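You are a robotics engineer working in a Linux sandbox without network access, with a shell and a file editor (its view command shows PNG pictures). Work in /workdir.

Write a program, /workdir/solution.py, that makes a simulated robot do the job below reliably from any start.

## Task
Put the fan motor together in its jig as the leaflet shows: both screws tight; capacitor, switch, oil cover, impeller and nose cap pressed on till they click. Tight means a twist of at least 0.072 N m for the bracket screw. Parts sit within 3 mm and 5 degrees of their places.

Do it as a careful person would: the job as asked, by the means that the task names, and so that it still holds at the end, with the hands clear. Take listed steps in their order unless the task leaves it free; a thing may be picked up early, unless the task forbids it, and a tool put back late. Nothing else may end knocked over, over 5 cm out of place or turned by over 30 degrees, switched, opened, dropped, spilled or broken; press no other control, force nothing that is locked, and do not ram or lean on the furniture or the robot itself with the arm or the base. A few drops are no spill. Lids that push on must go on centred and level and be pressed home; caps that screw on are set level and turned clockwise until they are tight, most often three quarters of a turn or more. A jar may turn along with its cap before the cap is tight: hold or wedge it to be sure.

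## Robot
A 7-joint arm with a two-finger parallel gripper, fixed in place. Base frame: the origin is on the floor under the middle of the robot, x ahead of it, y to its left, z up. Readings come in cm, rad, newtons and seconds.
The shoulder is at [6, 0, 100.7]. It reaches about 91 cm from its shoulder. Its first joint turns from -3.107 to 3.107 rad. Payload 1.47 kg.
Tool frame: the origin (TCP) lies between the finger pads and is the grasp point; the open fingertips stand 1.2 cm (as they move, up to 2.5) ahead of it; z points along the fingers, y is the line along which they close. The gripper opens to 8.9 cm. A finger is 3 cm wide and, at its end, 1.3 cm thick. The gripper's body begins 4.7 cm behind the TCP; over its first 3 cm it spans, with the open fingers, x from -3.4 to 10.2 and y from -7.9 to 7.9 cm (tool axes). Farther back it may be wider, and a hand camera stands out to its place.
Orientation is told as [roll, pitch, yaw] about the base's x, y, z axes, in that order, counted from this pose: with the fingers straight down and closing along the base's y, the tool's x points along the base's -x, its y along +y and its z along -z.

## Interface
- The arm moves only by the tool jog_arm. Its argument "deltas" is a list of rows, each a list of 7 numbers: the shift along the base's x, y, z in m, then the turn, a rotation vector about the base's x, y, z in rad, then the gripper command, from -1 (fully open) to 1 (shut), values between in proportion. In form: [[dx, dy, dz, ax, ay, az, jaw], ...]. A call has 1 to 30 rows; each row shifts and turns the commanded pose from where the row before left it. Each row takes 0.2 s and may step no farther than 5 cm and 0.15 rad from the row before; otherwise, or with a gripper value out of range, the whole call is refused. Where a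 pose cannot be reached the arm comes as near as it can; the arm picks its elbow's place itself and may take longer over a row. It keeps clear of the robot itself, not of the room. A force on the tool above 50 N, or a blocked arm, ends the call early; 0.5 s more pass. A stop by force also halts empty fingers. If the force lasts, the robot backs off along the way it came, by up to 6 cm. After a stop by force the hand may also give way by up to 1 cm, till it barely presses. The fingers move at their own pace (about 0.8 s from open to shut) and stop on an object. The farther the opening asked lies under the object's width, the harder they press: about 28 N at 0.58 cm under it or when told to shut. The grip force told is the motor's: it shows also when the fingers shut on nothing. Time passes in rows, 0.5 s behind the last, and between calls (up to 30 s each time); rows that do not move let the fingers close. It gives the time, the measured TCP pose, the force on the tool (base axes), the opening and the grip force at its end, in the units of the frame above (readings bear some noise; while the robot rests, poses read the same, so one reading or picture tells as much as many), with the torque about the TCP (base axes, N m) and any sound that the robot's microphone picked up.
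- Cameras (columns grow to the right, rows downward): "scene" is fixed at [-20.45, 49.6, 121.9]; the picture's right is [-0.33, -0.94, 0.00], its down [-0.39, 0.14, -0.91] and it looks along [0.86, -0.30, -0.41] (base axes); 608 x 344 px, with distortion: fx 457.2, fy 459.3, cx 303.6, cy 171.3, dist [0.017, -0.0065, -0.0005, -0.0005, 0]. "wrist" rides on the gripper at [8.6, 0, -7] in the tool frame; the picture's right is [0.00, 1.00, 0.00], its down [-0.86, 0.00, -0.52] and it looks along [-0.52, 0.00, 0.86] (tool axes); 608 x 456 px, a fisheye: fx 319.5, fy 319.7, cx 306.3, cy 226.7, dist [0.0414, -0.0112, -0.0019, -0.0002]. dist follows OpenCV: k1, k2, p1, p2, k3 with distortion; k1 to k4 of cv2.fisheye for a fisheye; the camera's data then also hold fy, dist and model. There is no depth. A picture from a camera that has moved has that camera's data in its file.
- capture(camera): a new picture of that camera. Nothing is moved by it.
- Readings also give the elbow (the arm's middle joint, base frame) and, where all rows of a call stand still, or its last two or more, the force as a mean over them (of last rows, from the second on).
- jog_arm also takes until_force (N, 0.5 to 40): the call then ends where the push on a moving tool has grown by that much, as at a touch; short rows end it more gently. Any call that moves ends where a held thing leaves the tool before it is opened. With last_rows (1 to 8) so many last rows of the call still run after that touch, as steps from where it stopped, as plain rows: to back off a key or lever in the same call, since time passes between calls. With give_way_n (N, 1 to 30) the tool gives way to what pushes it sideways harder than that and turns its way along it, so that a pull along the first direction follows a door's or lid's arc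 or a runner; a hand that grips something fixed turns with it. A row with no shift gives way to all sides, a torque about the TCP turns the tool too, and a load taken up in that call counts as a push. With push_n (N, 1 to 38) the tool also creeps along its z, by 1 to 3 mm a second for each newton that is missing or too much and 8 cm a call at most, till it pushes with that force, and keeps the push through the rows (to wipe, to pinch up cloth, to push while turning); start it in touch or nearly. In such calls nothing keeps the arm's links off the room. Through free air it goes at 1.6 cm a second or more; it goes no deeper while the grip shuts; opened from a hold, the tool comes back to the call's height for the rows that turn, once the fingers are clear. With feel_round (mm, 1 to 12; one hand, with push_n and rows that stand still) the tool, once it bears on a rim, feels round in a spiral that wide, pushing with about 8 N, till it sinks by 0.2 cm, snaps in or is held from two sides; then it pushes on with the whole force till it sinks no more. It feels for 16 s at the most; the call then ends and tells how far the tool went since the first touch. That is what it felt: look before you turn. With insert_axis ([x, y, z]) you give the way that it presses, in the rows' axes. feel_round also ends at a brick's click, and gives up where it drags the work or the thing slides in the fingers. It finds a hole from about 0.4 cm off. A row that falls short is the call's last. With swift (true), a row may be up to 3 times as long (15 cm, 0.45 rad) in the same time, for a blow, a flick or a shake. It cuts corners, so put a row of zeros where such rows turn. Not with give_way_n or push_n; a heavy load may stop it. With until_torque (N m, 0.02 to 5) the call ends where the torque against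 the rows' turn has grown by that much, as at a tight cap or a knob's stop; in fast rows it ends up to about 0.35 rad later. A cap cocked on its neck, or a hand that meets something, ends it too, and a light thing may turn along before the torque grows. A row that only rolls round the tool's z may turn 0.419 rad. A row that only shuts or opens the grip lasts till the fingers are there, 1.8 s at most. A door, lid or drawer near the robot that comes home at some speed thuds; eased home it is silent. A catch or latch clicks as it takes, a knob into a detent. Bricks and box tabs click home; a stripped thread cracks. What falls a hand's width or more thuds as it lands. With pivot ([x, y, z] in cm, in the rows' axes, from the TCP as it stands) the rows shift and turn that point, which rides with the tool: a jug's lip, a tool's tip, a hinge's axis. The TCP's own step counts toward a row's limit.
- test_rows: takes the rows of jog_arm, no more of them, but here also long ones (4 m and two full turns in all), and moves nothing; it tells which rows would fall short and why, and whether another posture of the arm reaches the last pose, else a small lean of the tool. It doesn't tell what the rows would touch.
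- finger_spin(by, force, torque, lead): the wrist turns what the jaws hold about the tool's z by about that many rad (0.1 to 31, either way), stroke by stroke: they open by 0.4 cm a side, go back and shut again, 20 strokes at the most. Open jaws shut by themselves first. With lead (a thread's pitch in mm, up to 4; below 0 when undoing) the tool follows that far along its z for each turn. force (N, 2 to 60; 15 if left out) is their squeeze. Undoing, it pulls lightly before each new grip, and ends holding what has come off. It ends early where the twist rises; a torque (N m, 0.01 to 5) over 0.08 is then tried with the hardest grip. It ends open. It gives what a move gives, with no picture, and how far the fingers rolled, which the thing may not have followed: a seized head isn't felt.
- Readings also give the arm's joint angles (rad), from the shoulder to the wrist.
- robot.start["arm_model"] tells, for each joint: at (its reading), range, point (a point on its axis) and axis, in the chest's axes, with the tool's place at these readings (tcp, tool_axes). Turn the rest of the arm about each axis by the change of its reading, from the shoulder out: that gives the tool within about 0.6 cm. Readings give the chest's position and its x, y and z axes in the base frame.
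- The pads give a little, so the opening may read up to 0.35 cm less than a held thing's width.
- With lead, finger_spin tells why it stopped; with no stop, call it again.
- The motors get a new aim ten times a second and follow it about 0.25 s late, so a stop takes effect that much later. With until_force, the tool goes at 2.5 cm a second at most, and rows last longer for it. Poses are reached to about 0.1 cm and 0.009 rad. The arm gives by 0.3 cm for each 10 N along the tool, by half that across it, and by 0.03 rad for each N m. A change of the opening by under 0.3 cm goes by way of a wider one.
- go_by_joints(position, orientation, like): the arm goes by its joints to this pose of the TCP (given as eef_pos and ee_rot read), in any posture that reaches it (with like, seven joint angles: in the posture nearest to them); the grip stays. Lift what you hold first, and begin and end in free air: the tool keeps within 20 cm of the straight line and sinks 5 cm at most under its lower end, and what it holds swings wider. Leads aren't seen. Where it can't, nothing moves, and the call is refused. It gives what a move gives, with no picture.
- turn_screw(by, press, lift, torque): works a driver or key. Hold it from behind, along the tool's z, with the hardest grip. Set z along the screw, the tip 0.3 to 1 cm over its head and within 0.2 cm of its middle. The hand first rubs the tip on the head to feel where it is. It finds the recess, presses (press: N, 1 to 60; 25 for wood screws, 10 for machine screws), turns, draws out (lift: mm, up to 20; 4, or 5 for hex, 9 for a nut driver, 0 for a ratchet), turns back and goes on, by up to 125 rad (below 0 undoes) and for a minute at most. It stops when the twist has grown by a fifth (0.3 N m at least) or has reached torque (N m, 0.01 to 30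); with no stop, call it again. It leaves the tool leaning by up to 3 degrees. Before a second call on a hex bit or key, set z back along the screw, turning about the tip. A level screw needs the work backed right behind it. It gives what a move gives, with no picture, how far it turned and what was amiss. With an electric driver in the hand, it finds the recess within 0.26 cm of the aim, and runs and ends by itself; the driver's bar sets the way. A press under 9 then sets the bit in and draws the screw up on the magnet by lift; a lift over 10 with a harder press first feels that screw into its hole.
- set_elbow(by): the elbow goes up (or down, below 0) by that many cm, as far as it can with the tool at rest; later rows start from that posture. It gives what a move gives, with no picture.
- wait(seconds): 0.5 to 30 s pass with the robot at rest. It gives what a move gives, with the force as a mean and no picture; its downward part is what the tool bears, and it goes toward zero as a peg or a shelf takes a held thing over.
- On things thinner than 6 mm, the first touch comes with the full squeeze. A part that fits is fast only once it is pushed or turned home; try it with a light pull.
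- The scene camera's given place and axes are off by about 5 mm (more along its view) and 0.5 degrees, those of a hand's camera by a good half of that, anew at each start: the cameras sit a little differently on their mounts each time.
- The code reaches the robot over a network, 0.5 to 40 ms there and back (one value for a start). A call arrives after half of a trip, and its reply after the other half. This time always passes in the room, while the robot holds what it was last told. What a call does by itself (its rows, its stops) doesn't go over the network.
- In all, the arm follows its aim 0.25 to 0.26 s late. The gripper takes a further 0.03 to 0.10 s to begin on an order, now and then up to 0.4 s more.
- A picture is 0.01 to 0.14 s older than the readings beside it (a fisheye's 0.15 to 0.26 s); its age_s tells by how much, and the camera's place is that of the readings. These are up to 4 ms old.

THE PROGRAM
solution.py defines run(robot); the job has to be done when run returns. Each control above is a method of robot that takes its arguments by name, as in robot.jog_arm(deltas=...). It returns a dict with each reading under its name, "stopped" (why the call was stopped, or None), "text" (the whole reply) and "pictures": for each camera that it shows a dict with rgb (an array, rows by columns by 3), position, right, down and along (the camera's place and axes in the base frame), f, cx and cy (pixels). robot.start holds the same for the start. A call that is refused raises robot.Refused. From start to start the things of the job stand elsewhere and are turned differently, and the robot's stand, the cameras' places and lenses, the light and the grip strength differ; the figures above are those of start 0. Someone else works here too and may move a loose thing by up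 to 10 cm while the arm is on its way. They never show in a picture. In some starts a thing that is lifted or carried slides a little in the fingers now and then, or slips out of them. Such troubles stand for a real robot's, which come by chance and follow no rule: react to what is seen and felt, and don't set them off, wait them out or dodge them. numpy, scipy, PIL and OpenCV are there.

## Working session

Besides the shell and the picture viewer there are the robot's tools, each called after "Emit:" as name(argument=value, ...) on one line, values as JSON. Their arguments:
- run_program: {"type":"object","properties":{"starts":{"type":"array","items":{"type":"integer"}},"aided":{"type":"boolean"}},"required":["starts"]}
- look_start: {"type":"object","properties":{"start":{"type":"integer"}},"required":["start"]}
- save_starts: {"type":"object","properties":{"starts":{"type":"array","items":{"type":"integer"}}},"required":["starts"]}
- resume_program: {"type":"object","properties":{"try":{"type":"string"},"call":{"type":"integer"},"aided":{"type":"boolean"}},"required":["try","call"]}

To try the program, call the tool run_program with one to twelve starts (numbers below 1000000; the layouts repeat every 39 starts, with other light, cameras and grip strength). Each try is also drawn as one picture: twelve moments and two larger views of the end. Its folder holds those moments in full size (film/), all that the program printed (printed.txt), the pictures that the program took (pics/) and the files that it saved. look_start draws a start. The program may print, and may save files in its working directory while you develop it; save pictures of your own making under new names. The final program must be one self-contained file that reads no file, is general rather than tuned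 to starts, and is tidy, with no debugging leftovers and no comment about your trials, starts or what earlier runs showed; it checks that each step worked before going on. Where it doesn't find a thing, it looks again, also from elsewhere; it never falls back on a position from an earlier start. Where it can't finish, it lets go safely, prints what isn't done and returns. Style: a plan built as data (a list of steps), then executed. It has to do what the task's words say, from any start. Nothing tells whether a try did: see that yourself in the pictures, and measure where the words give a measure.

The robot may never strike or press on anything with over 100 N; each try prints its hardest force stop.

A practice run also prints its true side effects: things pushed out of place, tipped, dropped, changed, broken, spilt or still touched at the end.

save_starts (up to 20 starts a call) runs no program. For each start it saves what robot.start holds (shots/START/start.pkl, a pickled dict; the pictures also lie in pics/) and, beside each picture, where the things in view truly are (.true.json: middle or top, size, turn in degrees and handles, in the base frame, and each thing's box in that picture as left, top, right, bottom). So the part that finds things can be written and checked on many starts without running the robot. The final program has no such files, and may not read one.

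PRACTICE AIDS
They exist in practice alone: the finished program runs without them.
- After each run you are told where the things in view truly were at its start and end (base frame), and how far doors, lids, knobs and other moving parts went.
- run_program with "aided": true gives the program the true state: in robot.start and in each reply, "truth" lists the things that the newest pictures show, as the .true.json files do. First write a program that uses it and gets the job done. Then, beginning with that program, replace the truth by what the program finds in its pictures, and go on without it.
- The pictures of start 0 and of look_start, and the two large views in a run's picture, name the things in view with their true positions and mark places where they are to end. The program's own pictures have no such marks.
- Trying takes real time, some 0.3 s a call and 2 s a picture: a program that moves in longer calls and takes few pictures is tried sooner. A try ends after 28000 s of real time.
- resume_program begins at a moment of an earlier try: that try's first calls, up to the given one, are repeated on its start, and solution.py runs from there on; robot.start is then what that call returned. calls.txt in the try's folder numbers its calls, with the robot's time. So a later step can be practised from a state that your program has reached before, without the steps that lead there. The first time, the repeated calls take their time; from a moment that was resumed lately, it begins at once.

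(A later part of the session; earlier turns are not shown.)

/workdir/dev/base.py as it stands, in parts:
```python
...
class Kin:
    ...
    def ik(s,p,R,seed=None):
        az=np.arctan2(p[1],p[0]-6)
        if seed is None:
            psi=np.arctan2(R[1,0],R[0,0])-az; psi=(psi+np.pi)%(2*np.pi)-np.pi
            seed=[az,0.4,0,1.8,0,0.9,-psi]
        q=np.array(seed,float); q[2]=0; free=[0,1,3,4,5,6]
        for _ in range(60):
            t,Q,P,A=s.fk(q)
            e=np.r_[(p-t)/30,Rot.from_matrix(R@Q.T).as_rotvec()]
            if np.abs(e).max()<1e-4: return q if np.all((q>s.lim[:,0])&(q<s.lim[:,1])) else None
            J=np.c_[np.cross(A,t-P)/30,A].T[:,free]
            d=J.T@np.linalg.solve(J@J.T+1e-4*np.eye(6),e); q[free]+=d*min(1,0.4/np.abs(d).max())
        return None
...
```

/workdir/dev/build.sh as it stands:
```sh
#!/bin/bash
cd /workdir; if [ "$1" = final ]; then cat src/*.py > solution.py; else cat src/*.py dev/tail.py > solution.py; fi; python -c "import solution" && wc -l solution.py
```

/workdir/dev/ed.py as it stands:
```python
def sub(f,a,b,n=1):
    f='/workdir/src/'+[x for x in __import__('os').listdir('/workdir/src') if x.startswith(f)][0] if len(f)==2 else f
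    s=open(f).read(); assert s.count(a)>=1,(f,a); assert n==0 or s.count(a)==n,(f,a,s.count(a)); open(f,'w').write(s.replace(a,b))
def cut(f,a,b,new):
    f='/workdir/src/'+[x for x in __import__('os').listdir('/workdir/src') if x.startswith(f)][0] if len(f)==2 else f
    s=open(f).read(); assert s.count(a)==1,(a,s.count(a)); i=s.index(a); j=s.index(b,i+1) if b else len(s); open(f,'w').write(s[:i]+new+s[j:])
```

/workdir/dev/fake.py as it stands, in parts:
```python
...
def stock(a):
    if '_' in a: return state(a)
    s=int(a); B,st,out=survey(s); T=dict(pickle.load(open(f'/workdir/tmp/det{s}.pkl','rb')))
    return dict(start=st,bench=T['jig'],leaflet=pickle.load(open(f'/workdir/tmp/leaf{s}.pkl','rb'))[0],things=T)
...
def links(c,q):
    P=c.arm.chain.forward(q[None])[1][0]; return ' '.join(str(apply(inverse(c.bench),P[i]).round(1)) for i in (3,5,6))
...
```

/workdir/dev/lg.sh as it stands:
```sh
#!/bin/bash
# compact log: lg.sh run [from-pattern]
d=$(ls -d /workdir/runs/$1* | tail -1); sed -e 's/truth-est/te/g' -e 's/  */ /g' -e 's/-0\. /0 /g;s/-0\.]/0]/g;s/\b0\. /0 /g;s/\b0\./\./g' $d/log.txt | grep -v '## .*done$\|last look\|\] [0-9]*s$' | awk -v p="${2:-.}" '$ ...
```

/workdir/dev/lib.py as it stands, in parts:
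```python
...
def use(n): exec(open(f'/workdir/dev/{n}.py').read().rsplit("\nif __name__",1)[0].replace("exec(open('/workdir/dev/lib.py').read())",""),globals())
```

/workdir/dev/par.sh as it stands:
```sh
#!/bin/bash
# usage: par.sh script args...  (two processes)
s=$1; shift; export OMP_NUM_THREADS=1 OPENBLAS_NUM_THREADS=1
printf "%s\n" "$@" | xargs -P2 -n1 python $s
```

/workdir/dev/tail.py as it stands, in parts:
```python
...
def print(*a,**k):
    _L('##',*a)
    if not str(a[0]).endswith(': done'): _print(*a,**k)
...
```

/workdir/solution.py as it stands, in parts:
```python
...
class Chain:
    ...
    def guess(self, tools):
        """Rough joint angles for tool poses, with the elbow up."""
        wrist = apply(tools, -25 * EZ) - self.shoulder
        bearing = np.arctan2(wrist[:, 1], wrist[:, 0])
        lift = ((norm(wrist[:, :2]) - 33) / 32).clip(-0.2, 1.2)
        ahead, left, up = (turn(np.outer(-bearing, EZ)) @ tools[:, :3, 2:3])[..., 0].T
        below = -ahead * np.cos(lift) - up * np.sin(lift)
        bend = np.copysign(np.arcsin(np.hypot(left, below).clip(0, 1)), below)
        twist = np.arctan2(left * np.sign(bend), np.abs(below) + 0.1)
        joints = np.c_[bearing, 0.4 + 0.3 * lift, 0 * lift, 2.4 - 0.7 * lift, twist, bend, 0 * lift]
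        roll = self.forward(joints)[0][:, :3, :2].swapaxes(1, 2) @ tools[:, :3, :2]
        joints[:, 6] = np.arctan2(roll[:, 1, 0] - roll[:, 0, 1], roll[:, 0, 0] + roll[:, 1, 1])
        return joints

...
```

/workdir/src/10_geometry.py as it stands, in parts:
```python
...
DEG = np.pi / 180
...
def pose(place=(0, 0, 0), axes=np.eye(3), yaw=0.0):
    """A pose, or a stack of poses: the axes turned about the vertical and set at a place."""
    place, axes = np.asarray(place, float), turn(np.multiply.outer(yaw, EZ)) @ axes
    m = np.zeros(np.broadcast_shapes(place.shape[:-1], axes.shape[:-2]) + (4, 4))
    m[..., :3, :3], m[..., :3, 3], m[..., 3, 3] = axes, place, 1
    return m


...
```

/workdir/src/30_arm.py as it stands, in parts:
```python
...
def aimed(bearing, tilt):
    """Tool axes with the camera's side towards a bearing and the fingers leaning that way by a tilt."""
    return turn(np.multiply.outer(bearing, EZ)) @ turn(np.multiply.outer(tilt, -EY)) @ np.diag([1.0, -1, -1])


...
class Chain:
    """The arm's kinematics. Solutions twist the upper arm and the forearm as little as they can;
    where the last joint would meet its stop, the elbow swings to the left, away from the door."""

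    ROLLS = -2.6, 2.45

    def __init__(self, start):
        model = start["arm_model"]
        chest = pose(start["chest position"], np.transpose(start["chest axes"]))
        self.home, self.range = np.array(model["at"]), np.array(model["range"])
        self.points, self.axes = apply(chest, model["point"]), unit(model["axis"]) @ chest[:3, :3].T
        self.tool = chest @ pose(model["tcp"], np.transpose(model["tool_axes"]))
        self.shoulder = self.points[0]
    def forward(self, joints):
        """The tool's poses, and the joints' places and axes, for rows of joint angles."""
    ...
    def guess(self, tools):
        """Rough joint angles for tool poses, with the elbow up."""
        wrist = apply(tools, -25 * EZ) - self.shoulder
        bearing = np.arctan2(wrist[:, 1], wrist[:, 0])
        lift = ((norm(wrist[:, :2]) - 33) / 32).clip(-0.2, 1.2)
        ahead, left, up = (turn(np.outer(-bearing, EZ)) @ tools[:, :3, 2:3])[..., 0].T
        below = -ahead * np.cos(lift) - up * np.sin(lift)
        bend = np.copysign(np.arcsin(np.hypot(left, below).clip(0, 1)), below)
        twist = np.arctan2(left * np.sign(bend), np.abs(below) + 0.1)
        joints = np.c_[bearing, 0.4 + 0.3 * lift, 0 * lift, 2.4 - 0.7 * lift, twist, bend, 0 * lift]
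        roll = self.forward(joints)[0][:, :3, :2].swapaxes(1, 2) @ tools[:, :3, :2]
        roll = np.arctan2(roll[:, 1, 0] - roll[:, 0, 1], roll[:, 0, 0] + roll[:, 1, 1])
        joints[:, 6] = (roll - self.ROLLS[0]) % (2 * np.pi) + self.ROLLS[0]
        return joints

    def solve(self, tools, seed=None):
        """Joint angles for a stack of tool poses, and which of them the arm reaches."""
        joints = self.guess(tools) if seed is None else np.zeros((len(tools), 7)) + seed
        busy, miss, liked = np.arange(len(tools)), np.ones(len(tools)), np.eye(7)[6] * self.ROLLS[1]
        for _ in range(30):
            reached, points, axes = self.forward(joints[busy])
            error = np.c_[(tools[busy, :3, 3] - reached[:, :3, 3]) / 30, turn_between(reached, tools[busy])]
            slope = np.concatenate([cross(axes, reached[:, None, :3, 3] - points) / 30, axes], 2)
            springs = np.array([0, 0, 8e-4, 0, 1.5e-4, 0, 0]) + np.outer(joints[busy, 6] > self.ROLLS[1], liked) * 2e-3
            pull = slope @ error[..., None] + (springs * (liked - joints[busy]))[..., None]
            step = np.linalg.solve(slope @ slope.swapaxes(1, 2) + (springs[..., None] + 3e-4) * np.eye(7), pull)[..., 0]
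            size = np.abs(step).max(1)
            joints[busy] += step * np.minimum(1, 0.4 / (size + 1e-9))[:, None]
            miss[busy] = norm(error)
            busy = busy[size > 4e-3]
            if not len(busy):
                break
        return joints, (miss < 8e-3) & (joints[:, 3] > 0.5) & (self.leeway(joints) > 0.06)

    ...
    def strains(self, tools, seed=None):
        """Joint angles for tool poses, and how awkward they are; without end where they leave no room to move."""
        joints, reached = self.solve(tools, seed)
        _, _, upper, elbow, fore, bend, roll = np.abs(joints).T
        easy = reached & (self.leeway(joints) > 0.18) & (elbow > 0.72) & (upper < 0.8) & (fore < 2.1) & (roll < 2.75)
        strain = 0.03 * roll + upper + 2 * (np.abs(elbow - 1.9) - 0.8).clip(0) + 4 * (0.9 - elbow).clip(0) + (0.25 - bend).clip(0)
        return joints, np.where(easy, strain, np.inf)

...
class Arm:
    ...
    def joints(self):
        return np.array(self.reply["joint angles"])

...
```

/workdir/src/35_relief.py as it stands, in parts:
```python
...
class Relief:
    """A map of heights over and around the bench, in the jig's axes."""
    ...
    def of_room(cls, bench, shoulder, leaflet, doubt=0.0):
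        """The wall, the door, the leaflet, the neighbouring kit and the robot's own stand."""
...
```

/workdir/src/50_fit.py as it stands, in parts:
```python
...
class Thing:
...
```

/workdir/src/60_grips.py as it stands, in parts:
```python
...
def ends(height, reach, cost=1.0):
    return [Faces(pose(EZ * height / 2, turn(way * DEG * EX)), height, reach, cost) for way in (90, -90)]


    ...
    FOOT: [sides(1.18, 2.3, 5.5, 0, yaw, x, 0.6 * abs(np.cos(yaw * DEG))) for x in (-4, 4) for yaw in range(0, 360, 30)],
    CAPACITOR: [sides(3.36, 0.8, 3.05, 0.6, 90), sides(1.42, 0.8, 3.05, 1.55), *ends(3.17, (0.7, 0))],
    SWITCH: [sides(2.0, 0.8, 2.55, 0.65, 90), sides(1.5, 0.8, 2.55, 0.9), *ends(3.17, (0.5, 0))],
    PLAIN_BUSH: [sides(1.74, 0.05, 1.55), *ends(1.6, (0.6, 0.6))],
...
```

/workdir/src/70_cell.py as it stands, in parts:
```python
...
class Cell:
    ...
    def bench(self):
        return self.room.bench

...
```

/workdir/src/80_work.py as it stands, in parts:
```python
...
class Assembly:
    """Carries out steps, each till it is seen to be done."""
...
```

```bash
cd /workdir && cat > tmp/t1.py <<'E'
exec(open('/workdir/dev/lib.py').read()); use('fake')
def mk(a):
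    S=stock(a); r=Rb(S['start']); r.obj=0; A=Assembly(r); c=A.cell
    c.room=Relief.of_room(S['bench'],c.arm.chain.shoulder,S['leaflet']); c.things={n:Thing(n,KINDS[n],p) for n,p in S['things'].items()}; return A,c
for a in '0','20','13','037_start8':
  A,c=mk(a); ch=c.arm.chain
  for t in (-23,-30):
    for z in (3,5,8,12,18):
        T=c.bench@pose((0,2.5,z),aimed(-90*DEG,t*DEG)); q,ok=ch.solve(T[None]); print(a,t,z,ch.guess(T[None])[0].round(1),q[0].round(2),ok,ch.strains(T[None])[1],links(c,q[0]))
E
python tmp/t1.py
```

```text
0 -23 3 [0.5 0.6 0.  2.  0.5 0.2 2.4] [0.47 0.54 0.07 2.07 0.44 0.15 2.46] [ True] [0.244] [ -9.9 -36.   49.1] [ -4.8 -12.6  23.4] [-0.  -3.4 16.8]
0 -23 5 [0.5 0.6 0.  2.  0.5 0.2 2.4] [0.51 0.49 0.03 2.08 0.45 0.2  2.46] [ True] [0.153] [-10.7 -36.9  50. ] [ -4.8 -12.6  25.4] [ 0.  -3.4 18.8]
0 -23 8 [0.5 0.6 0.  2.  0.5 0.2 2.4] [ 0.57  0.42 -0.05  2.08  0.45  0.27  2.48] [ True] [0.12] [-11.8 -38.3  51.3] [ -4.7 -12.7  28.4] [ 0.  -3.4 21.8]
0 -23 12 [0.5 0.6 0.  2.  0.5 0.2 2.4] [ 0.65  0.34 -0.15  2.07  0.42  0.37  2.51] [ True] [0.221] [-13.  -40.2  52.6] [ -4.4 -12.8  32.3] [ 0.  -3.4 25.8]
0 -23 18 [0.5 0.6 0.  2.  0.5 0.2 2.4] [ 0.73  0.24 -0.24  2.03  0.34  0.52  2.59] [ True] [0.317] [-13.7 -42.9  54. ] [ -3.9 -13.1  38.2] [ 0.  -3.4 31.8]
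0 -30 3 [ 0.4  0.5  0.   2.1 -0.8 -0.2 -2.6] [ 0.13  0.58  0.35  2.17 -0.03 -0.07 -3.51] [False] [inf] [ -4.9 -37.5  48.5] [ -2.7 -16.   20.8] [-0. -5. 16.]
0 -30 5 [ 0.4  0.5  0.   2.1 -0.8 -0.2 -2.6] [ 0.16  0.52  0.36  2.18  0.2  -0.02 -3.69] [False] [inf] [ -6.2 -38.3  49.7] [ -4.  -15.4  23.1] [-0. -5. 18.]
0 -30 8 [ 0.4  0.5  0.   2.1 -0.8 -0.2 -2.6] [ 0.36  0.42  0.2   2.15  0.6   0.08 -3.99] [False] [inf] [ -9.7 -39.   51.3] [ -5.7 -14.2  26.9] [-0. -5. 21.]
0 -30 12 [ 0.4  0.5  0.   2.1 -0.8 -0.2 -2.6] [ 0.44  0.32  0.1   2.15  0.55  0.18 -3.91] [False] [inf] [-11.3 -41.1  52.8] [ -5.3 -14.5  30.7] [-0. -5. 25.]
0 -30 18 [ 0.4  0.5  0.   2.1 -0.8 -0.2 -2.6] [ 0.47  0.2   0.04  2.13  0.41  0.33 -3.77] [False] [inf] [-12.5 -44.2  54.4] [ -4.5 -15.1  36.3] [-0. -5. 31.]
20 -23 3 [0.7 0.5 0.  2.1 0.3 0.1 2.8] [ 0.89  0.52 -0.14  2.13  0.66  0.12  2.49] [ True] [0.348] [ -6.9 -35.9  49.6] [ -4.6 -12.7  23.3] [ 0.  -3.4 16.8]
20 -23 5 [0.7 0.5 0.  2.1 0.3 0.1 2.8] [ 0.96  0.47 -0.23  2.14  0.65  0.17  2.51] [ True] [0.378] [ -7.7 -37.1  50.5] [ -4.4 -12.8  25.3] [ 0.  -3.4 18.8]
20 -23 8 [0.7 0.5 0.  2.1 0.3 0.1 2.8] [ 1.07  0.41 -0.35  2.15  0.62  0.25  2.55] [ True] [0.43] [ -8.5 -38.8  51.6] [ -4.2 -13.   28.2] [ 0.  -3.4 21.8]
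20 -23 12 [0.7 0.5 0.  2.1 0.3 0.1 2.8] [ 1.21  0.33 -0.51  2.14  0.55  0.35  2.62] [ True] [0.591] [ -9.  -41.   52.9] [ -3.7 -13.2  32.1] [ 0.1 -3.4 25.8]
20 -23 18 [0.7 0.5 0.  2.1 0.3 0.1 2.8] [ 1.32  0.22 -0.65  2.11  0.37  0.48  2.76] [ True] [inf] [ -8.3 -44.2  54.4] [ -2.7 -13.6  37.9] [ 0.1 -3.3 31.7]
20 -30 3 [ 0.7  0.5  0.   2.1 -0.3 -0.2  3.3] [ 0.56  0.52  0.21  2.21  0.59 -0.13  2.47] [ True] [0.406] [ -2.5 -36.   49.5] [ -4.7 -15.   21.4] [-0. -5. 16.]
20 -30 5 [ 0.7  0.5  0.   2.1 -0.3 -0.2  3.3] [ 0.62  0.46  0.15  2.22  0.61 -0.08  2.47] [ True] [0.399] [ -3.6 -37.2  50.6] [ -4.7 -15.   23.4] [-0. -5. 18.]
20 -30 8 [ 0.7  0.5  0.   2.1 -0.3 -0.2  3.3] [0.74 0.38 0.02 2.23 0.64 0.01 2.47] [ True] [0.329] [ -5.1 -39.1  51.9] [ -4.7 -15.   26.4] [ 0. -5. 21.]
20 -30 12 [ 0.7  0.5  0.   2.1 -0.3 -0.2  3.3] [ 0.96  0.29 -0.22  2.23  0.62  0.13  2.52] [ True] [0.417] [ -6.8 -41.6  53.3] [ -4.4 -15.2  30.3] [ 0. -5. 25.]
20 -30 18 [ 0.7  0.5  0.   2.1 -0.3 -0.2  3.3] [ 1.2   0.17 -0.5   2.21  0.44  0.28  2.69] [ True] [0.582] [ -7.2 -45.1  54.8] [ -3.2 -15.8  35.9] [ 0.1 -5.  30.9]
13 -23 3 [ 0.9  0.5  0.   2.1 -0.2  0.1  3.4] [ 1.37  0.57 -0.43  2.11  0.88  0.17  2.56] [ True] [0.593] [ -4.9 -37.   48.8] [ -4.1 -13.   23.2] [ 0.  -3.4 16.8]
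13 -23 5 [ 0.9  0.5  0.   2.1 -0.2  0.1  3.4] [ 1.46  0.54 -0.53  2.12  0.86  0.22  2.59] [ True] [0.642] [ -5.5 -38.3  49.6] [ -3.9 -13.1  25.2] [ 0.  -3.4 18.8]
13 -23 8 [ 0.9  0.5  0.   2.1 -0.2  0.1  3.4] [ 1.59  0.5  -0.69  2.13  0.82  0.3   2.63] [ True] [0.767] [ -6.1 -40.2  50.5] [ -3.7 -13.3  28.1] [ 0.1 -3.4 21.7]
13 -23 12 [ 0.9  0.5  0.   2.1 -0.2  0.1  3.4] [ 1.77  0.46 -0.9   2.13  0.77  0.41  2.68] [ True] [inf] [ -6.8 -42.4  51.5] [ -3.3 -13.4  32. ] [ 0.1 -3.4 25.7]
13 -23 18 [ 0.9  0.5  0.   2.1 -0.2  0.1  3.4] [ 2.03  0.48 -1.24  2.08  0.76  0.59  2.7 ] [ True] [inf] [ -8.4 -45.2  51.9] [ -3.2 -13.4  38. ] [ 0.1 -3.3 31.7]
13 -30 3 [ 0.9  0.5  0.   2.1  0.2 -0.2  3. ] [ 1.03  0.53 -0.03  2.18  0.87 -0.13  2.48] [ True] [0.226] [ -0.4 -35.9  49.3] [ -4.7 -15.   21.4] [ 0. -5. 16.]
13 -30 5 [ 0.9  0.5  0.   2.1  0.2 -0.2  3. ] [ 1.15  0.48 -0.16  2.19  0.88 -0.06  2.49] [ True] [0.423] [ -1.5 -37.4  50.2] [ -4.6 -15.1  23.3] [ 0. -5. 18.]
13 -30 8 [ 0.9  0.5  0.   2.1  0.2 -0.2  3. ] [ 1.35  0.43 -0.38  2.21  0.87  0.04  2.53] [ True] [0.67] [ -3.  -39.7  51.4] [ -4.3 -15.3  26.2] [ 0.  -5.  20.9]
13 -30 12 [ 0.9  0.5  0.   2.1  0.2 -0.2  3. ] [ 1.62  0.38 -0.69  2.21  0.82  0.16  2.61] [ True] [0.859] [ -4.3 -42.5  52.5] [ -3.8 -15.5  30. ] [ 0.1 -5.  24.9]
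13 -30 18 [ 0.9  0.5  0.   2.1  0.2 -0.2  3. ] [ 2.04  0.38 -1.17  2.19  0.79  0.36  2.66] [ True] [inf] [ -6.5 -46.1  53.1] [ -3.4 -15.7  35.9] [ 0.1 -5.  30.9]
037_start8 -23 3 [0.6 0.5 0.  2.1 0.4 0.1 2.5] [ 0.66  0.52 -0.02  2.11  0.54  0.13  2.48] [ True] [0.22] [ -8.3 -35.8  49.5] [ -4.7 -12.7  23.4] [-0.  -3.4 16.8]
037_start8 -23 5 [0.6 0.5 0.  2.1 0.4 0.1 2.5] [ 0.72  0.47 -0.09  2.12  0.55  0.18  2.49] [ True] [0.233] [ -9.1 -36.9  50.4] [ -4.6 -12.7  25.4] [ 0.  -3.4 18.8]
037_start8 -23 8 [0.6 0.5 0.  2.1 0.4 0.1 2.5] [ 0.81  0.4  -0.19  2.12  0.53  0.25  2.51] [ True] [0.263] [-10.1 -38.5  51.6] [ -4.4 -12.8  28.3] [ 0.  -3.4 21.8]
037_start8 -23 12 [0.6 0.5 0.  2.1 0.4 0.1 2.5] [ 0.91  0.32 -0.31  2.12  0.48  0.35  2.57] [ True] [0.391] [-10.9 -40.6  52.9] [ -4.1 -13.1  32.2] [ 0.  -3.4 25.8]
037_start8 -23 18 [0.6 0.5 0.  2.1 0.4 0.1 2.5] [ 0.98  0.21 -0.4   2.08  0.34  0.49  2.68] [ True] [0.485] [-10.8 -43.6  54.3] [ -3.3 -13.5  38. ] [ 0.1 -3.4 31.8]
037_start8 -30 3 [ 0.5  0.5  0.   2.1 -0.5 -0.2  3.5] [ 0.36  0.54  0.29  2.2   0.46 -0.11  2.47] [ True] [0.511] [ -4.2 -36.4  49.2] [ -4.8 -15.   21.4] [-0. -5. 16.]
037_start8 -30 5 [ 0.5  0.5  0.   2.1 -0.5 -0.2  3.5] [ 0.4   0.48  0.26  2.21  0.49 -0.06  2.46] [ True] [0.529] [ -5.1 -37.5  50.3] [ -4.8 -15.   23.4] [-0. -5. 18.]
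037_start8 -30 8 [ 0.5  0.5  0.   2.1 -0.5 -0.2  3.5] [0.47 0.4  0.18 2.21 0.53 0.03 2.46] [ True] [0.474] [ -6.7 -39.2  51.8] [ -4.8 -14.9  26.4] [-0. -5. 21.]
037_start8 -30 12 [ 0.5  0.5  0.   2.1 -0.5 -0.2  3.5] [0.63 0.29 0.01 2.21 0.54 0.14 2.47] [ True] [0.188] [ -8.7 -41.4  53.2] [ -4.7 -15.   30.4] [-0. -5. 25.]
037_start8 -30 18 [ 0.5  0.5  0.   2.1 -0.5 -0.2  3.5] [ 0.83  0.17 -0.22  2.18  0.44  0.3   2.58] [ True] [0.301] [-10.  -44.6  54.7] [ -4.  -15.5  36.1] [ 0.  -5.  30.9]
```

```bash
cd /workdir && cat > tmp/e1.py <<'E'
exec(open('/workdir/dev/ed.py').read())
sub('30','ROLLS = -2.6, 2.45','ROLLS = -2.7, 2.45')
sub('30','''        roll = np.arctan2(roll[:, 1, 0] - roll[:, 0, 1], roll[:, 0, 0] + roll[:, 1, 1])
        joints[:, 6] = (roll - self.ROLLS[0]) % (2 * np.pi) + self.ROLLS[0]
''','''        joints[:, 6] = np.arctan2(roll[:, 1, 0] - roll[:, 0, 1], roll[:, 0, 0] + roll[:, 1, 1])
''')
sub('30','''            reached, points, axes = self.forward(joints[busy])
''','''            if seed is None:
                joints[joints[:, 6] < self.ROLLS[0], 6] += 2 * np.pi
            reached, points, axes = self.forward(joints[busy])
''')
sub('60','*ends(3.17, (0.7, 0))]','*ends(3.17, (0.7, 0), 2.0)]')
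sub('60','*ends(3.17, (0.5, 0))]','*ends(3.17, (0.5, 0), 2.0)]')
E
python tmp/e1.py && dev/par.sh dev/fake.py 0 1 3 18; dev/build.sh; rm -f tmp/resume.txt
```

```text
1 95s swit>spare c3.4 t-0/-0 g100.35/0.60 | hub | capa>spare c4.0 t60/-30 g100.60/0.60 | hub | roto>spare c0.7 t7/8 g0.60/0.60 | hub
0 122s hub | oil >spare c0.9 t-7/-8 g0.60/0.60 | swit>spare c1.3 t23/22 g0.60/0.60 | swit c3.1 t67/-23 g0.60/0.20 | capa c3.0 t-23/68 g0.35/0.35
3 67s swit>spare c0.5 t-0/-0 g0.60/0.60 | capa>spare c1.9 t38/38 g0.35/0.60 | capa c3.4 t67/-23 g0.60/0.20
18 51s 
2120 solution.py
```

Emit:
run_program(starts=[57,47,40,42], aided=true)

```text
start 57: the program ran to its end; ended at 1502 s after 899 calls; force stops 0; side effects: none; picture: runs/039_start57/film.png
truly, at the start (base frame, cm): motor foot bracket middle [29.8, 40.5, 76.8], turned -119.0 degrees; plain bush middle [52.4, 14.1, 74.8], turned -53.0 degrees; wound stator middle [44.3, 51.0, 75.8], turned 159.0 degrees; rotor middle [62.5, 12.7, 79.3], turned 164.0 degrees; shaft spacer middle [52.7, 23.5, 74.5], turned -167.0 degrees; motor top bracket middle [35.5, 56.5, 74.6], turned -133.0 degrees; flanged bush middle [49.4, 18.5, 74.8], turned 31.0 degrees; run capacitor middle [56.3, 18.2, 74.7], turned -22.0 degrees; bracket screw middle [45.0, 38.2, 76.2], turned 4.0 degrees; speed switch middle [45.2, 20.7, 75.6], turned -58.0 degrees; oil cover middle [69.2, 16.1, 74.6], turned -5.0 degrees; fan impeller middle [55.7, 44.0, 75.1], turned -45.0 degrees; nose cap middle [58.3, 8.8, 75.0], turned -78.0 degrees; green cross screwdriver middle [70.0, 30.9, 75.5], turned -53.0 degrees
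truly, at the end (base frame, cm): motor foot bracket middle [45.4, 31.3, 78.0], turned -45.0 degrees; wound stator middle [45.3, 31.2, 78.3], turned 135.0 degrees; motor top bracket middle [45.3, 31.2, 80.9], turned 135.0 degrees; run capacitor middle [42.1, 28.1, 77.4], turned 135.0 degrees; bracket screw middle [42.5, 34.0, 81.0], turned -64.0 degrees; speed switch middle [48.6, 34.4, 77.3], turned -45.0 degrees; oil cover middle [45.3, 31.2, 82.2], turned -52.0 degrees; fan impeller middle [45.8, 30.7, 84.1], turned -45.0 degrees; nose cap middle [45.3, 31.2, 86.3], turned -167.0 degrees; green cross screwdriver middle [70.0, 30.9, 75.5], turned -53.0 degrees; protection card middle [29.2, 62.7, 76.3], turned -45.0 degrees; leaflet middle [69.9, 55.8, 87.3], turned -45.0 degrees; yellow link bar middle [18.8, 59.0, 74.8], turned -45.0 degrees; blade fuse middle [33.1, 66.6, 76.1], turned -45.0 degrees; blue link bar middle [12.4, 55.5, 74.8], turned -45.0 degrees
flanged bush: the flanged bush has moved

start 47: the program ran to its end; ended at 2334 s after 1491 calls; force stops 0; side effects: none; picture: runs/039_start47/film.png
truly, at the start (base frame, cm): motor foot bracket middle [38.7, 39.4, 76.8], turned 56.0 degrees; plain bush middle [44.6, 45.6, 74.8], turned 158.0 degrees; wound stator middle [48.0, 50.1, 75.8], turned -45.0 degrees; rotor middle [62.2, 29.1, 79.3], turned -148.0 degrees; shaft spacer middle [41.7, 27.1, 74.5], turned -61.0 degrees; motor top bracket middle [49.1, 62.8, 74.6], turned 163.0 degrees; flanged bush middle [76.9, 18.3, 74.8], turned -91.0 degrees; run capacitor middle [51.4, 19.7, 74.7], turned -111.0 degrees; bracket screw middle [44.8, 29.2, 75.0], turned 51.0 degrees; speed switch middle [60.1, 17.8, 74.7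], turned -173.0 degrees; oil cover middle [62.2, 14.8, 74.6], turned 51.0 degrees; fan impeller middle [62.8, 44.0, 75.1], turned -45.0 degrees; nose cap middle [53.1, 41.2, 75.0], turned -28.0 degrees
truly, at the end (base frame, cm): motor foot bracket middle [52.5, 31.2, 78.0], turned -45.0 degrees; wound stator middle [52.4, 31.2, 78.3], turned 134.0 degrees; motor top bracket middle [52.4, 31.0, 80.9], turned 135.0 degrees; run capacitor middle [49.2, 27.9, 77.4], turned 135.0 degrees; bracket screw middle [49.6, 34.0, 81.0], turned -45.0 degrees; oil cover middle [52.4, 31.0, 82.2], turned 21.0 degrees; fan impeller middle [53.0, 30.5, 84.1], turned -45.0 degrees; nose cap middle [52.4, 31.0, 86.3], turned -58.0 degrees; green cross screwdriver middle [78.1, 31.9, 75.5], turned -43.0 degrees; protection card middle [36.3, 62.7, 76.3], turned -45.0 degrees; leaflet middle [76.3, 56.9, 87.3], turned -44.0 degrees; yellow link bar middle [25.8, 59.0, 74.8], turned -45.0 degrees; blade fuse middle [40.2, 66.6, 76.1], turned -45.0 degrees; blue link bar middle [19.5, 55.5, 74.8], turned -45.0 degrees
capacitor: the fingers did not close on the capacitor
top bracket: there is no way to take the top bracket
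top bracket: there is no way to take the top bracket
top bracket: there is no way to take the top bracket
top bracket: there is no way to take the top bracket
second screw: the second screw does not go in

start 40: the program ran to its end; ended at 1960 s after 1231 calls; force stops 0; side effects: none; picture: runs/039_start40/film.png
truly, at the start (base frame, cm): motor foot bracket middle [23.6, 42.5, 76.8], turned 158.0 degrees; plain bush middle [36.9, 19.1, 74.8], turned 97.0 degrees; wound stator middle [37.9, 45.9, 75.8], turned -51.0 degrees; rotor middle [73.0, 23.7, 75.3], turned 135.0 degrees; shaft spacer middle [41.3, 15.7, 74.5], turned -144.0 degrees; motor top bracket middle [37.9, 59.5, 74.6], turned 101.0 degrees; flanged bush middle [35.1, 35.1, 74.8], turned 153.0 degrees; run capacitor middle [52.7, 13.7, 74.7], turned 46.0 degrees; bracket screw middle [43.4, 35.9, 75.0], turned -21.0 degrees; speed switch middle [55.1, 29.4, 74.7], turned 151.0 degrees; oil cover middle [55.1, 5.1, 74.6], turned -128.0 degrees; fan impeller middle [52.2, 40.4, 75.1], turned -45.0 degrees; nose cap middle [65.7, 14.1, 75.0], turned -120.0 degrees; blue link bar middle [8.8, 52.0, 74.8], turned -45.0 degrees; yellow link bar middle [15.2, 55.5, 74.8], turned -45.0 degrees; protection card middle [25.7, 59.2, 76.3], turned -45.0 degrees
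truly, at the end (base frame, cm): motor foot bracket middle [41.8, 27.7, 78.0], turned -45.0 degrees; plain bush middle [41.8, 27.7, 76.4], turned 22.0 degrees; wound stator middle [41.8, 27.6, 78.3], turned -45.0 degrees; rotor middle [73.0, 23.7, 75.3], turned 135.0 degrees; shaft spacer middle [41.3, 15.7, 74.5], turned -144.0 degrees; motor top bracket middle [37.9, 59.5, 74.6], turned 101.0 degrees; flanged bush middle [35.1, 35.1, 74.8], turned 153.0 degrees; run capacitor middle [38.6, 24.5, 77.4], turned 135.0 degrees; bracket screw middle [43.4, 35.9, 75.0], turned -21.0 degrees; bracket screw middle [59.8, 11.0, 75.0], turned 114.0 degrees; speed switch middle [45.0, 30.9, 77.3], turned 135.0 degrees; oil cover middle [55.1, 5.1, 74.6], turned -128.0 degrees; fan impeller middle [55.2, 41.1, 75.1], turned -44.0 degrees; nose cap middle [65.7, 14.1, 75.0], turned -120.0 degrees; green cross screwdriver middle [66.5, 28.9, 75.5], turned -37.0 degrees; protection card middle [25.7, 59.2, 76.3], turned -45.0 degrees
rotor: the rotor is not to be found
rotor: the rotor is not to be found
rotor: the rotor is not to be found
rotor: the rotor is not to be found
rotor: the rotor is not to be found
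rotor: the rotor is not to be found
rotor: the rotor is not to be found
Stopped: the rotor is not to be found. Not done: rotor, spacer, top bracket, first screw, second screw, flanged bush, oil cover, impeller, nose cap.

start 42: the program ran to its end; ended at 5158 s after 2663 calls; force stops 0; side effects: none; picture: runs/039_start42/film.png
truly, at the start (base frame, cm): motor foot bracket middle [17.2, 47.7, 76.8], turned 44.0 degrees; plain bush middle [29.6, 41.0, 74.8], turned -93.0 degrees; wound stator middle [32.5, 52.1, 75.8], turned -18.0 degrees; rotor middle [47.1, 28.0, 79.3], turned 176.0 degrees; shaft spacer middle [46.1, 13.2, 74.5], turned 61.0 degrees; motor top bracket middle [38.8, 58.9, 74.6], turned 122.0 degrees; flanged bush middle [55.9, 13.9, 74.8], turned 103.0 degrees; run capacitor middle [51.7, 33.0, 74.7], turned 50.0 degrees; bracket screw middle [45.0, 51.7, 75.0], turned 1.0 degrees; speed switch middle [48.4, 18.5, 74.7], turned 45.0 degrees; oil cover middle [66.8, 21.6, 74.6], turned -50.0 degrees; fan impeller middle [48.6, 44.0, 75.1], turned -45.0 degrees; nose cap middle [41.8, 15.9, 75.0], turned 18.0 degrees; green cross screwdriver middle [64.5, 31.7, 75.5], turned -45.0 degrees
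truly, at the end (base frame, cm): motor foot bracket middle [38.3, 31.3, 78.0], turned -45.0 degrees; wound stator middle [38.2, 31.3, 78.3], turned -45.0 degrees; motor top bracket middle [38.2, 31.3, 80.9], turned -45.0 degrees; run capacitor middle [35.0, 28.1, 77.4], turned -45.0 degrees; bracket screw middle [35.4, 34.1, 81.0], turned 13.0 degrees; speed switch middle [41.4, 34.5, 77.3], turned 135.0 degrees; oil cover middle [38.2, 31.3, 82.2], turned -145.0 degrees; fan impeller middle [38.7, 30.7, 84.1], turned -45.0 degrees; nose cap middle [38.2, 31.3, 86.3], turned 33.0 degrees; green cross screwdriver middle [64.5, 31.7, 75.5], turned -45.0 degrees; protection card middle [22.1, 62.7, 76.3], turned -45.0 degrees; leaflet middle [63.8, 53.8, 87.3], turned -46.0 degrees; yellow link bar middle [11.7, 59.0, 74.8], turned -45.0 degrees; blade fuse middle [26.0, 66.6, 76.1], turned -45.0 degrees; blue link bar middle [5.3, 55.5, 74.8], turned -45.0 degrees
first screw: stopped in row 7: the held thing left the tool; the commanded pose is now the measured one
second screw: stopped in row 9: the held thing left the tool; the commanded pose is now the measured one
second screw: stopped in row 5: the held thing left the tool; the commanded pose is now the measured one
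second screw: stopped in row 24: the held thing left the tool; the commanded pose is now the measured one
second screw: stopped in row 14: the held thing left the tool; the commanded pose is now the measured one
second screw: stopped in row 24: the held thing left the tool; the commanded pose is now the measured one
second screw: stopped in row 4: the held thing left the tool; the commanded pose is now the measured one
```

```bash
cd /workdir; W=260 dev/lg.sh 039_start57 'top bracket' | cut -c1-260
```

```text
 [411] examine top bracket v78 True .65 [-24.8 11.04 .82] tilt .0 te [0 .06 -.07] tilt 0
 [411] pick top bracket cost .7 w 3.00 tilts [7, 7] gaps .6 .0 .6 to [-.05 .07 6.3 ] q7 [.3 1.6]
 [422] hold v80 w 3.01 True steady .72 slid .72 swung .53 moved [-.01 .03 0 ] [0 0 .] tilt .0 te [-.07 .07 -.03] tilt 0
 [426] hold v81 w 3.01 True steady .76 slid .74 swung .60 moved [-.01 .02 0 ] [ 0 0 -.1] tilt .3 te [ .05 .01 -.04] tilt 0
 [431] lower 1 touches [-.06 0 0 ] F[1 0 0] -> .00
 [439] inspect v83 top bracket -.02 score .44 [-.04 -.04 -.02] tilt 1.0 te [-.04 0 -.05] tilt 0 foot [-.04 .1 ]
 [446] examine first screw v85 True .39 [-5.17 4.8 2.47] tilt .0 te [.02 .05 .01] tilt 0
 [446] pick first screw cost 1.4 w .88 tilts [0, 0] gaps .6 .0 .6 to [-4.08 .06 6.5 ] q7 [0 .8]
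 [456] hold v87 w .87 True steady .70 slid .54 swung .69 moved [0 .03 0 ] [0 0 0] tilt .0 te [-.02 .01 .04] tilt 1
 [461] hold v88 w .87 True steady .67 slid .55 swung .65 moved [0 .02 0 ] [0 0 0] tilt .2 te [ .02 .03 -.02] tilt 1
 [467] lower 1 touches [-.01 -.06 -.04] F[0 0 1] -> -.04
 [476] inspect v90 first screw -.19 score .15 [ .06 .01 -.19] tilt .7 te [-.06 0 .2 ] tilt 0 foot [-.03 .08]
 [574] tighten True L-.02 -(z-.04 w0.94) L-.01 -(z0.01 w0.93) L-.01 -(z0.01 w0.87) L-.02 *5(z-.03 w0.87) *6(z-.03 w0.87) *6(z-.02 w0.88) *5(z-.01 w0.88) *4(z-.01 w0.86) *4(z-.02 w0.89) H0.39
 [581] examine second screw v92 True .41 [27.92 11.06 1.27] tilt .0 te [-.01 -.09 .01] tilt 0
 [581] pick second screw cost 1.6 w .88 tilts [-8, -7] gaps .6 .0 .6 to [3.92 .07 6.5 ] q7 [-2. -.6]
 [591] hold v94 w .86 True steady .61 slid .50 swung .59 moved [-.01 .04 0 ] [0 0 .1] tilt .0 te [-.08 -.03 .06] tilt 1
 [595] hold v95 w .86 True steady .66 slid .54 swung .66 moved [-.01 .01 0 ] [ 0 0 .] tilt .1 te [-.02 .03 .05] tilt 1
 [598] lower 1 touches [ .06 -.06 -.05] F[ 1 -1 0] -> -.05
 [607] inspect v97 second screw -.38 score .29 [ 0 -.01 -.38] tilt .3 te [.02 .06 .39] tilt 0 foot [-.02 .08]
 [704] tighten True L-.00 -(z0.06 w0.91) L0.01 -(z-.05 w0.90) L-.01 -(z-.06 w0.86) L-.02 *0(z-.02 w0.87) *0(z0.05 w0.87) *0(z-.03 w0.90) *1(z0.06 w0.87) *1(z-.02 w0.84) *1(z-.02 w0.87) H0.38
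 [710] examine flanged bush v99 True .65 [11.83 -6.01 1. ] tilt .0 te [ .04 .01 -.05] tilt 0
 [710] pick flanged bush cost .9 w 2.50 tilts [0, 0] gaps .6 .0 .6 to [-.04 .06 6.75] q7 [-.1 -.1]
 [714] GONE flanged bush v100
 [714] ## flanged bush: the flanged bush has moved
 [723] examine flanged bush v102 False .04 [11.82 -6.01 1. ] tilt .0 te [ 7.85 -2.4 -.05] tilt 0
 [738] examine flanged bush v107 True .59 [19.1 -2.1 1. ] tilt .0 te [-.06 -.01 -.05] tilt 0
 [738] pick flanged bush cost 1.2 w 2.50 tilts [8, 8] gaps .6 .0 .6 to [-.04 .06 6.75] q7 [ .1 -.1]
 [748] hold v109 w 2.40 True steady .73 slid .74 swung .74 moved [-.02 .02 0 ] [ 0 0 0] tilt .0 te [ .03 0 -.01] tilt 0
 [752] hold v110 w 2.40 True steady .73 slid .72 swung .74 moved [-.01 .01 0 ] [ 0 0 0] tilt .1 te [.02 .03 .02] tilt 0
 [775] lower 5 touches [.06 .02 .72] F[ 0 -1 0] | [-.01 .02 .64] F[ 0 0 -1] | [ .08 -.03 .68] F[-1 0 0] | [.05 .03 .66] F[-1 0 0] | [-.02 -.01 .15] F[ 1 0 -1] -> .15
 [783] inspect v112 flanged bush .07 score .47 [ .01 -.01 .07] tilt 2.2 te [-.04 .04 -.08] tilt 0 foot [0 .08]
 [790] examine oil cover v114 True .63 [27.47 6.28 .61] tilt .0 te [ .09 -.03 -.01] tilt 0
 [790] pick oil cover cost 1.4 w 3.20 tilts [-15, -15] gaps .6 .0 .35 to [-.02 .09 7.65] q7 [-1.1 -.1]
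 [803] hold v116 w 3.18 True steady .64 slid .61 swung .74 moved [-.03 .02 .01] [0 0 .] tilt .0 te [-.07 .06 .01] tilt 0
 [808] hold v117 w 3.18 True steady .74 slid .76 swung .80 moved [-.03 .02 .01] [0 0 .1] tilt .1 te [ 0 .1 0 ] tilt 0
 [815] push 9 .92 -> sank .57
 [816] ['heard: snap']
 [816] push 20 .55 -> sank .28
 [816] lower 3 touches [-.02 -.01 .72] F[0 0 0] | [ 0 -.03 .15] F[-1 -1 2] | [ 0 -.04 -.13] F[0 0 0] -> -.13
 [824] inspect v119 oil cover -.06 score .58 [ .02 -.08 -.06] tilt 1.5 te [.07 .05 0 ] tilt 0 foot [-.02 .1 ]
 [830] examine impeller v121 True .55 [-2.47 16.53 .75] tilt .0 te [-.02 .01 .01] tilt 0
 [830] pick impeller cost .8 w 3.20 tilts [7, 8] gaps .6 .0 .6 to [-.04 .11 9. ] q7 [-.1 -.1]
 [841] hold v123 w 3.20 True steady .77 slid .77 swung .69 moved [-.01 .02 0 ] [0 0 .] tilt .0 te [-.04 -.02 .01] tilt 0
 [846] hold v124 w 3.20 True steady .76 slid .75 swung .73 moved [-.01 .02 0 ] [0 0 .1] tilt .2 te [ .01 -.02 .04] tilt 0
 [853] ['heard: snap']
 [853] lower 1 touches [ .01 -.01 .02] F[1 0 0] -> .02
 [861] inspect v126 impeller -.03 score .50 [-.08 -.04 -.03] tilt .8 te [0 .05 .05] tilt 0 foot [.03 .09]
 [867] examine nose cap v128 True .61 [24.98 -6.5 .83] tilt .0 te [-.01 -.04 -.07] tilt 0
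 [867] pick nose cap cost .8 w 2.22 tilts [-7, -8] gaps .6 .0 .6 to [ .01 .1 11.2 ] q7 [-2. -.1]
 [878] hold v130 w 2.16 True steady .64 slid .64 swung .66 moved [0 .02 0 ] [0 0 .] tilt .0 te [-.01 -.01 -.14] tilt 0
 [883] hold v131 w 2.16 True steady .69 slid .72 swung .72 moved [ .01 .02 0 ] [ 0 0 .] tilt .1 te [ 0 .06 -.16] tilt 0
 [888] ['heard: snap']
 [888] push 9 .45 -> sank .13
 [888] lower 2 touches [.03 .01 .25] F[0 0 1] | [.05 .04 .12] F[0 0 0] -> .12
 [897] inspect v133 nose cap .11 score .53 [-.04 -.01 .11] tilt .6 te [ .01 -.03 -.08] tilt 0 foot [0 .12]
```

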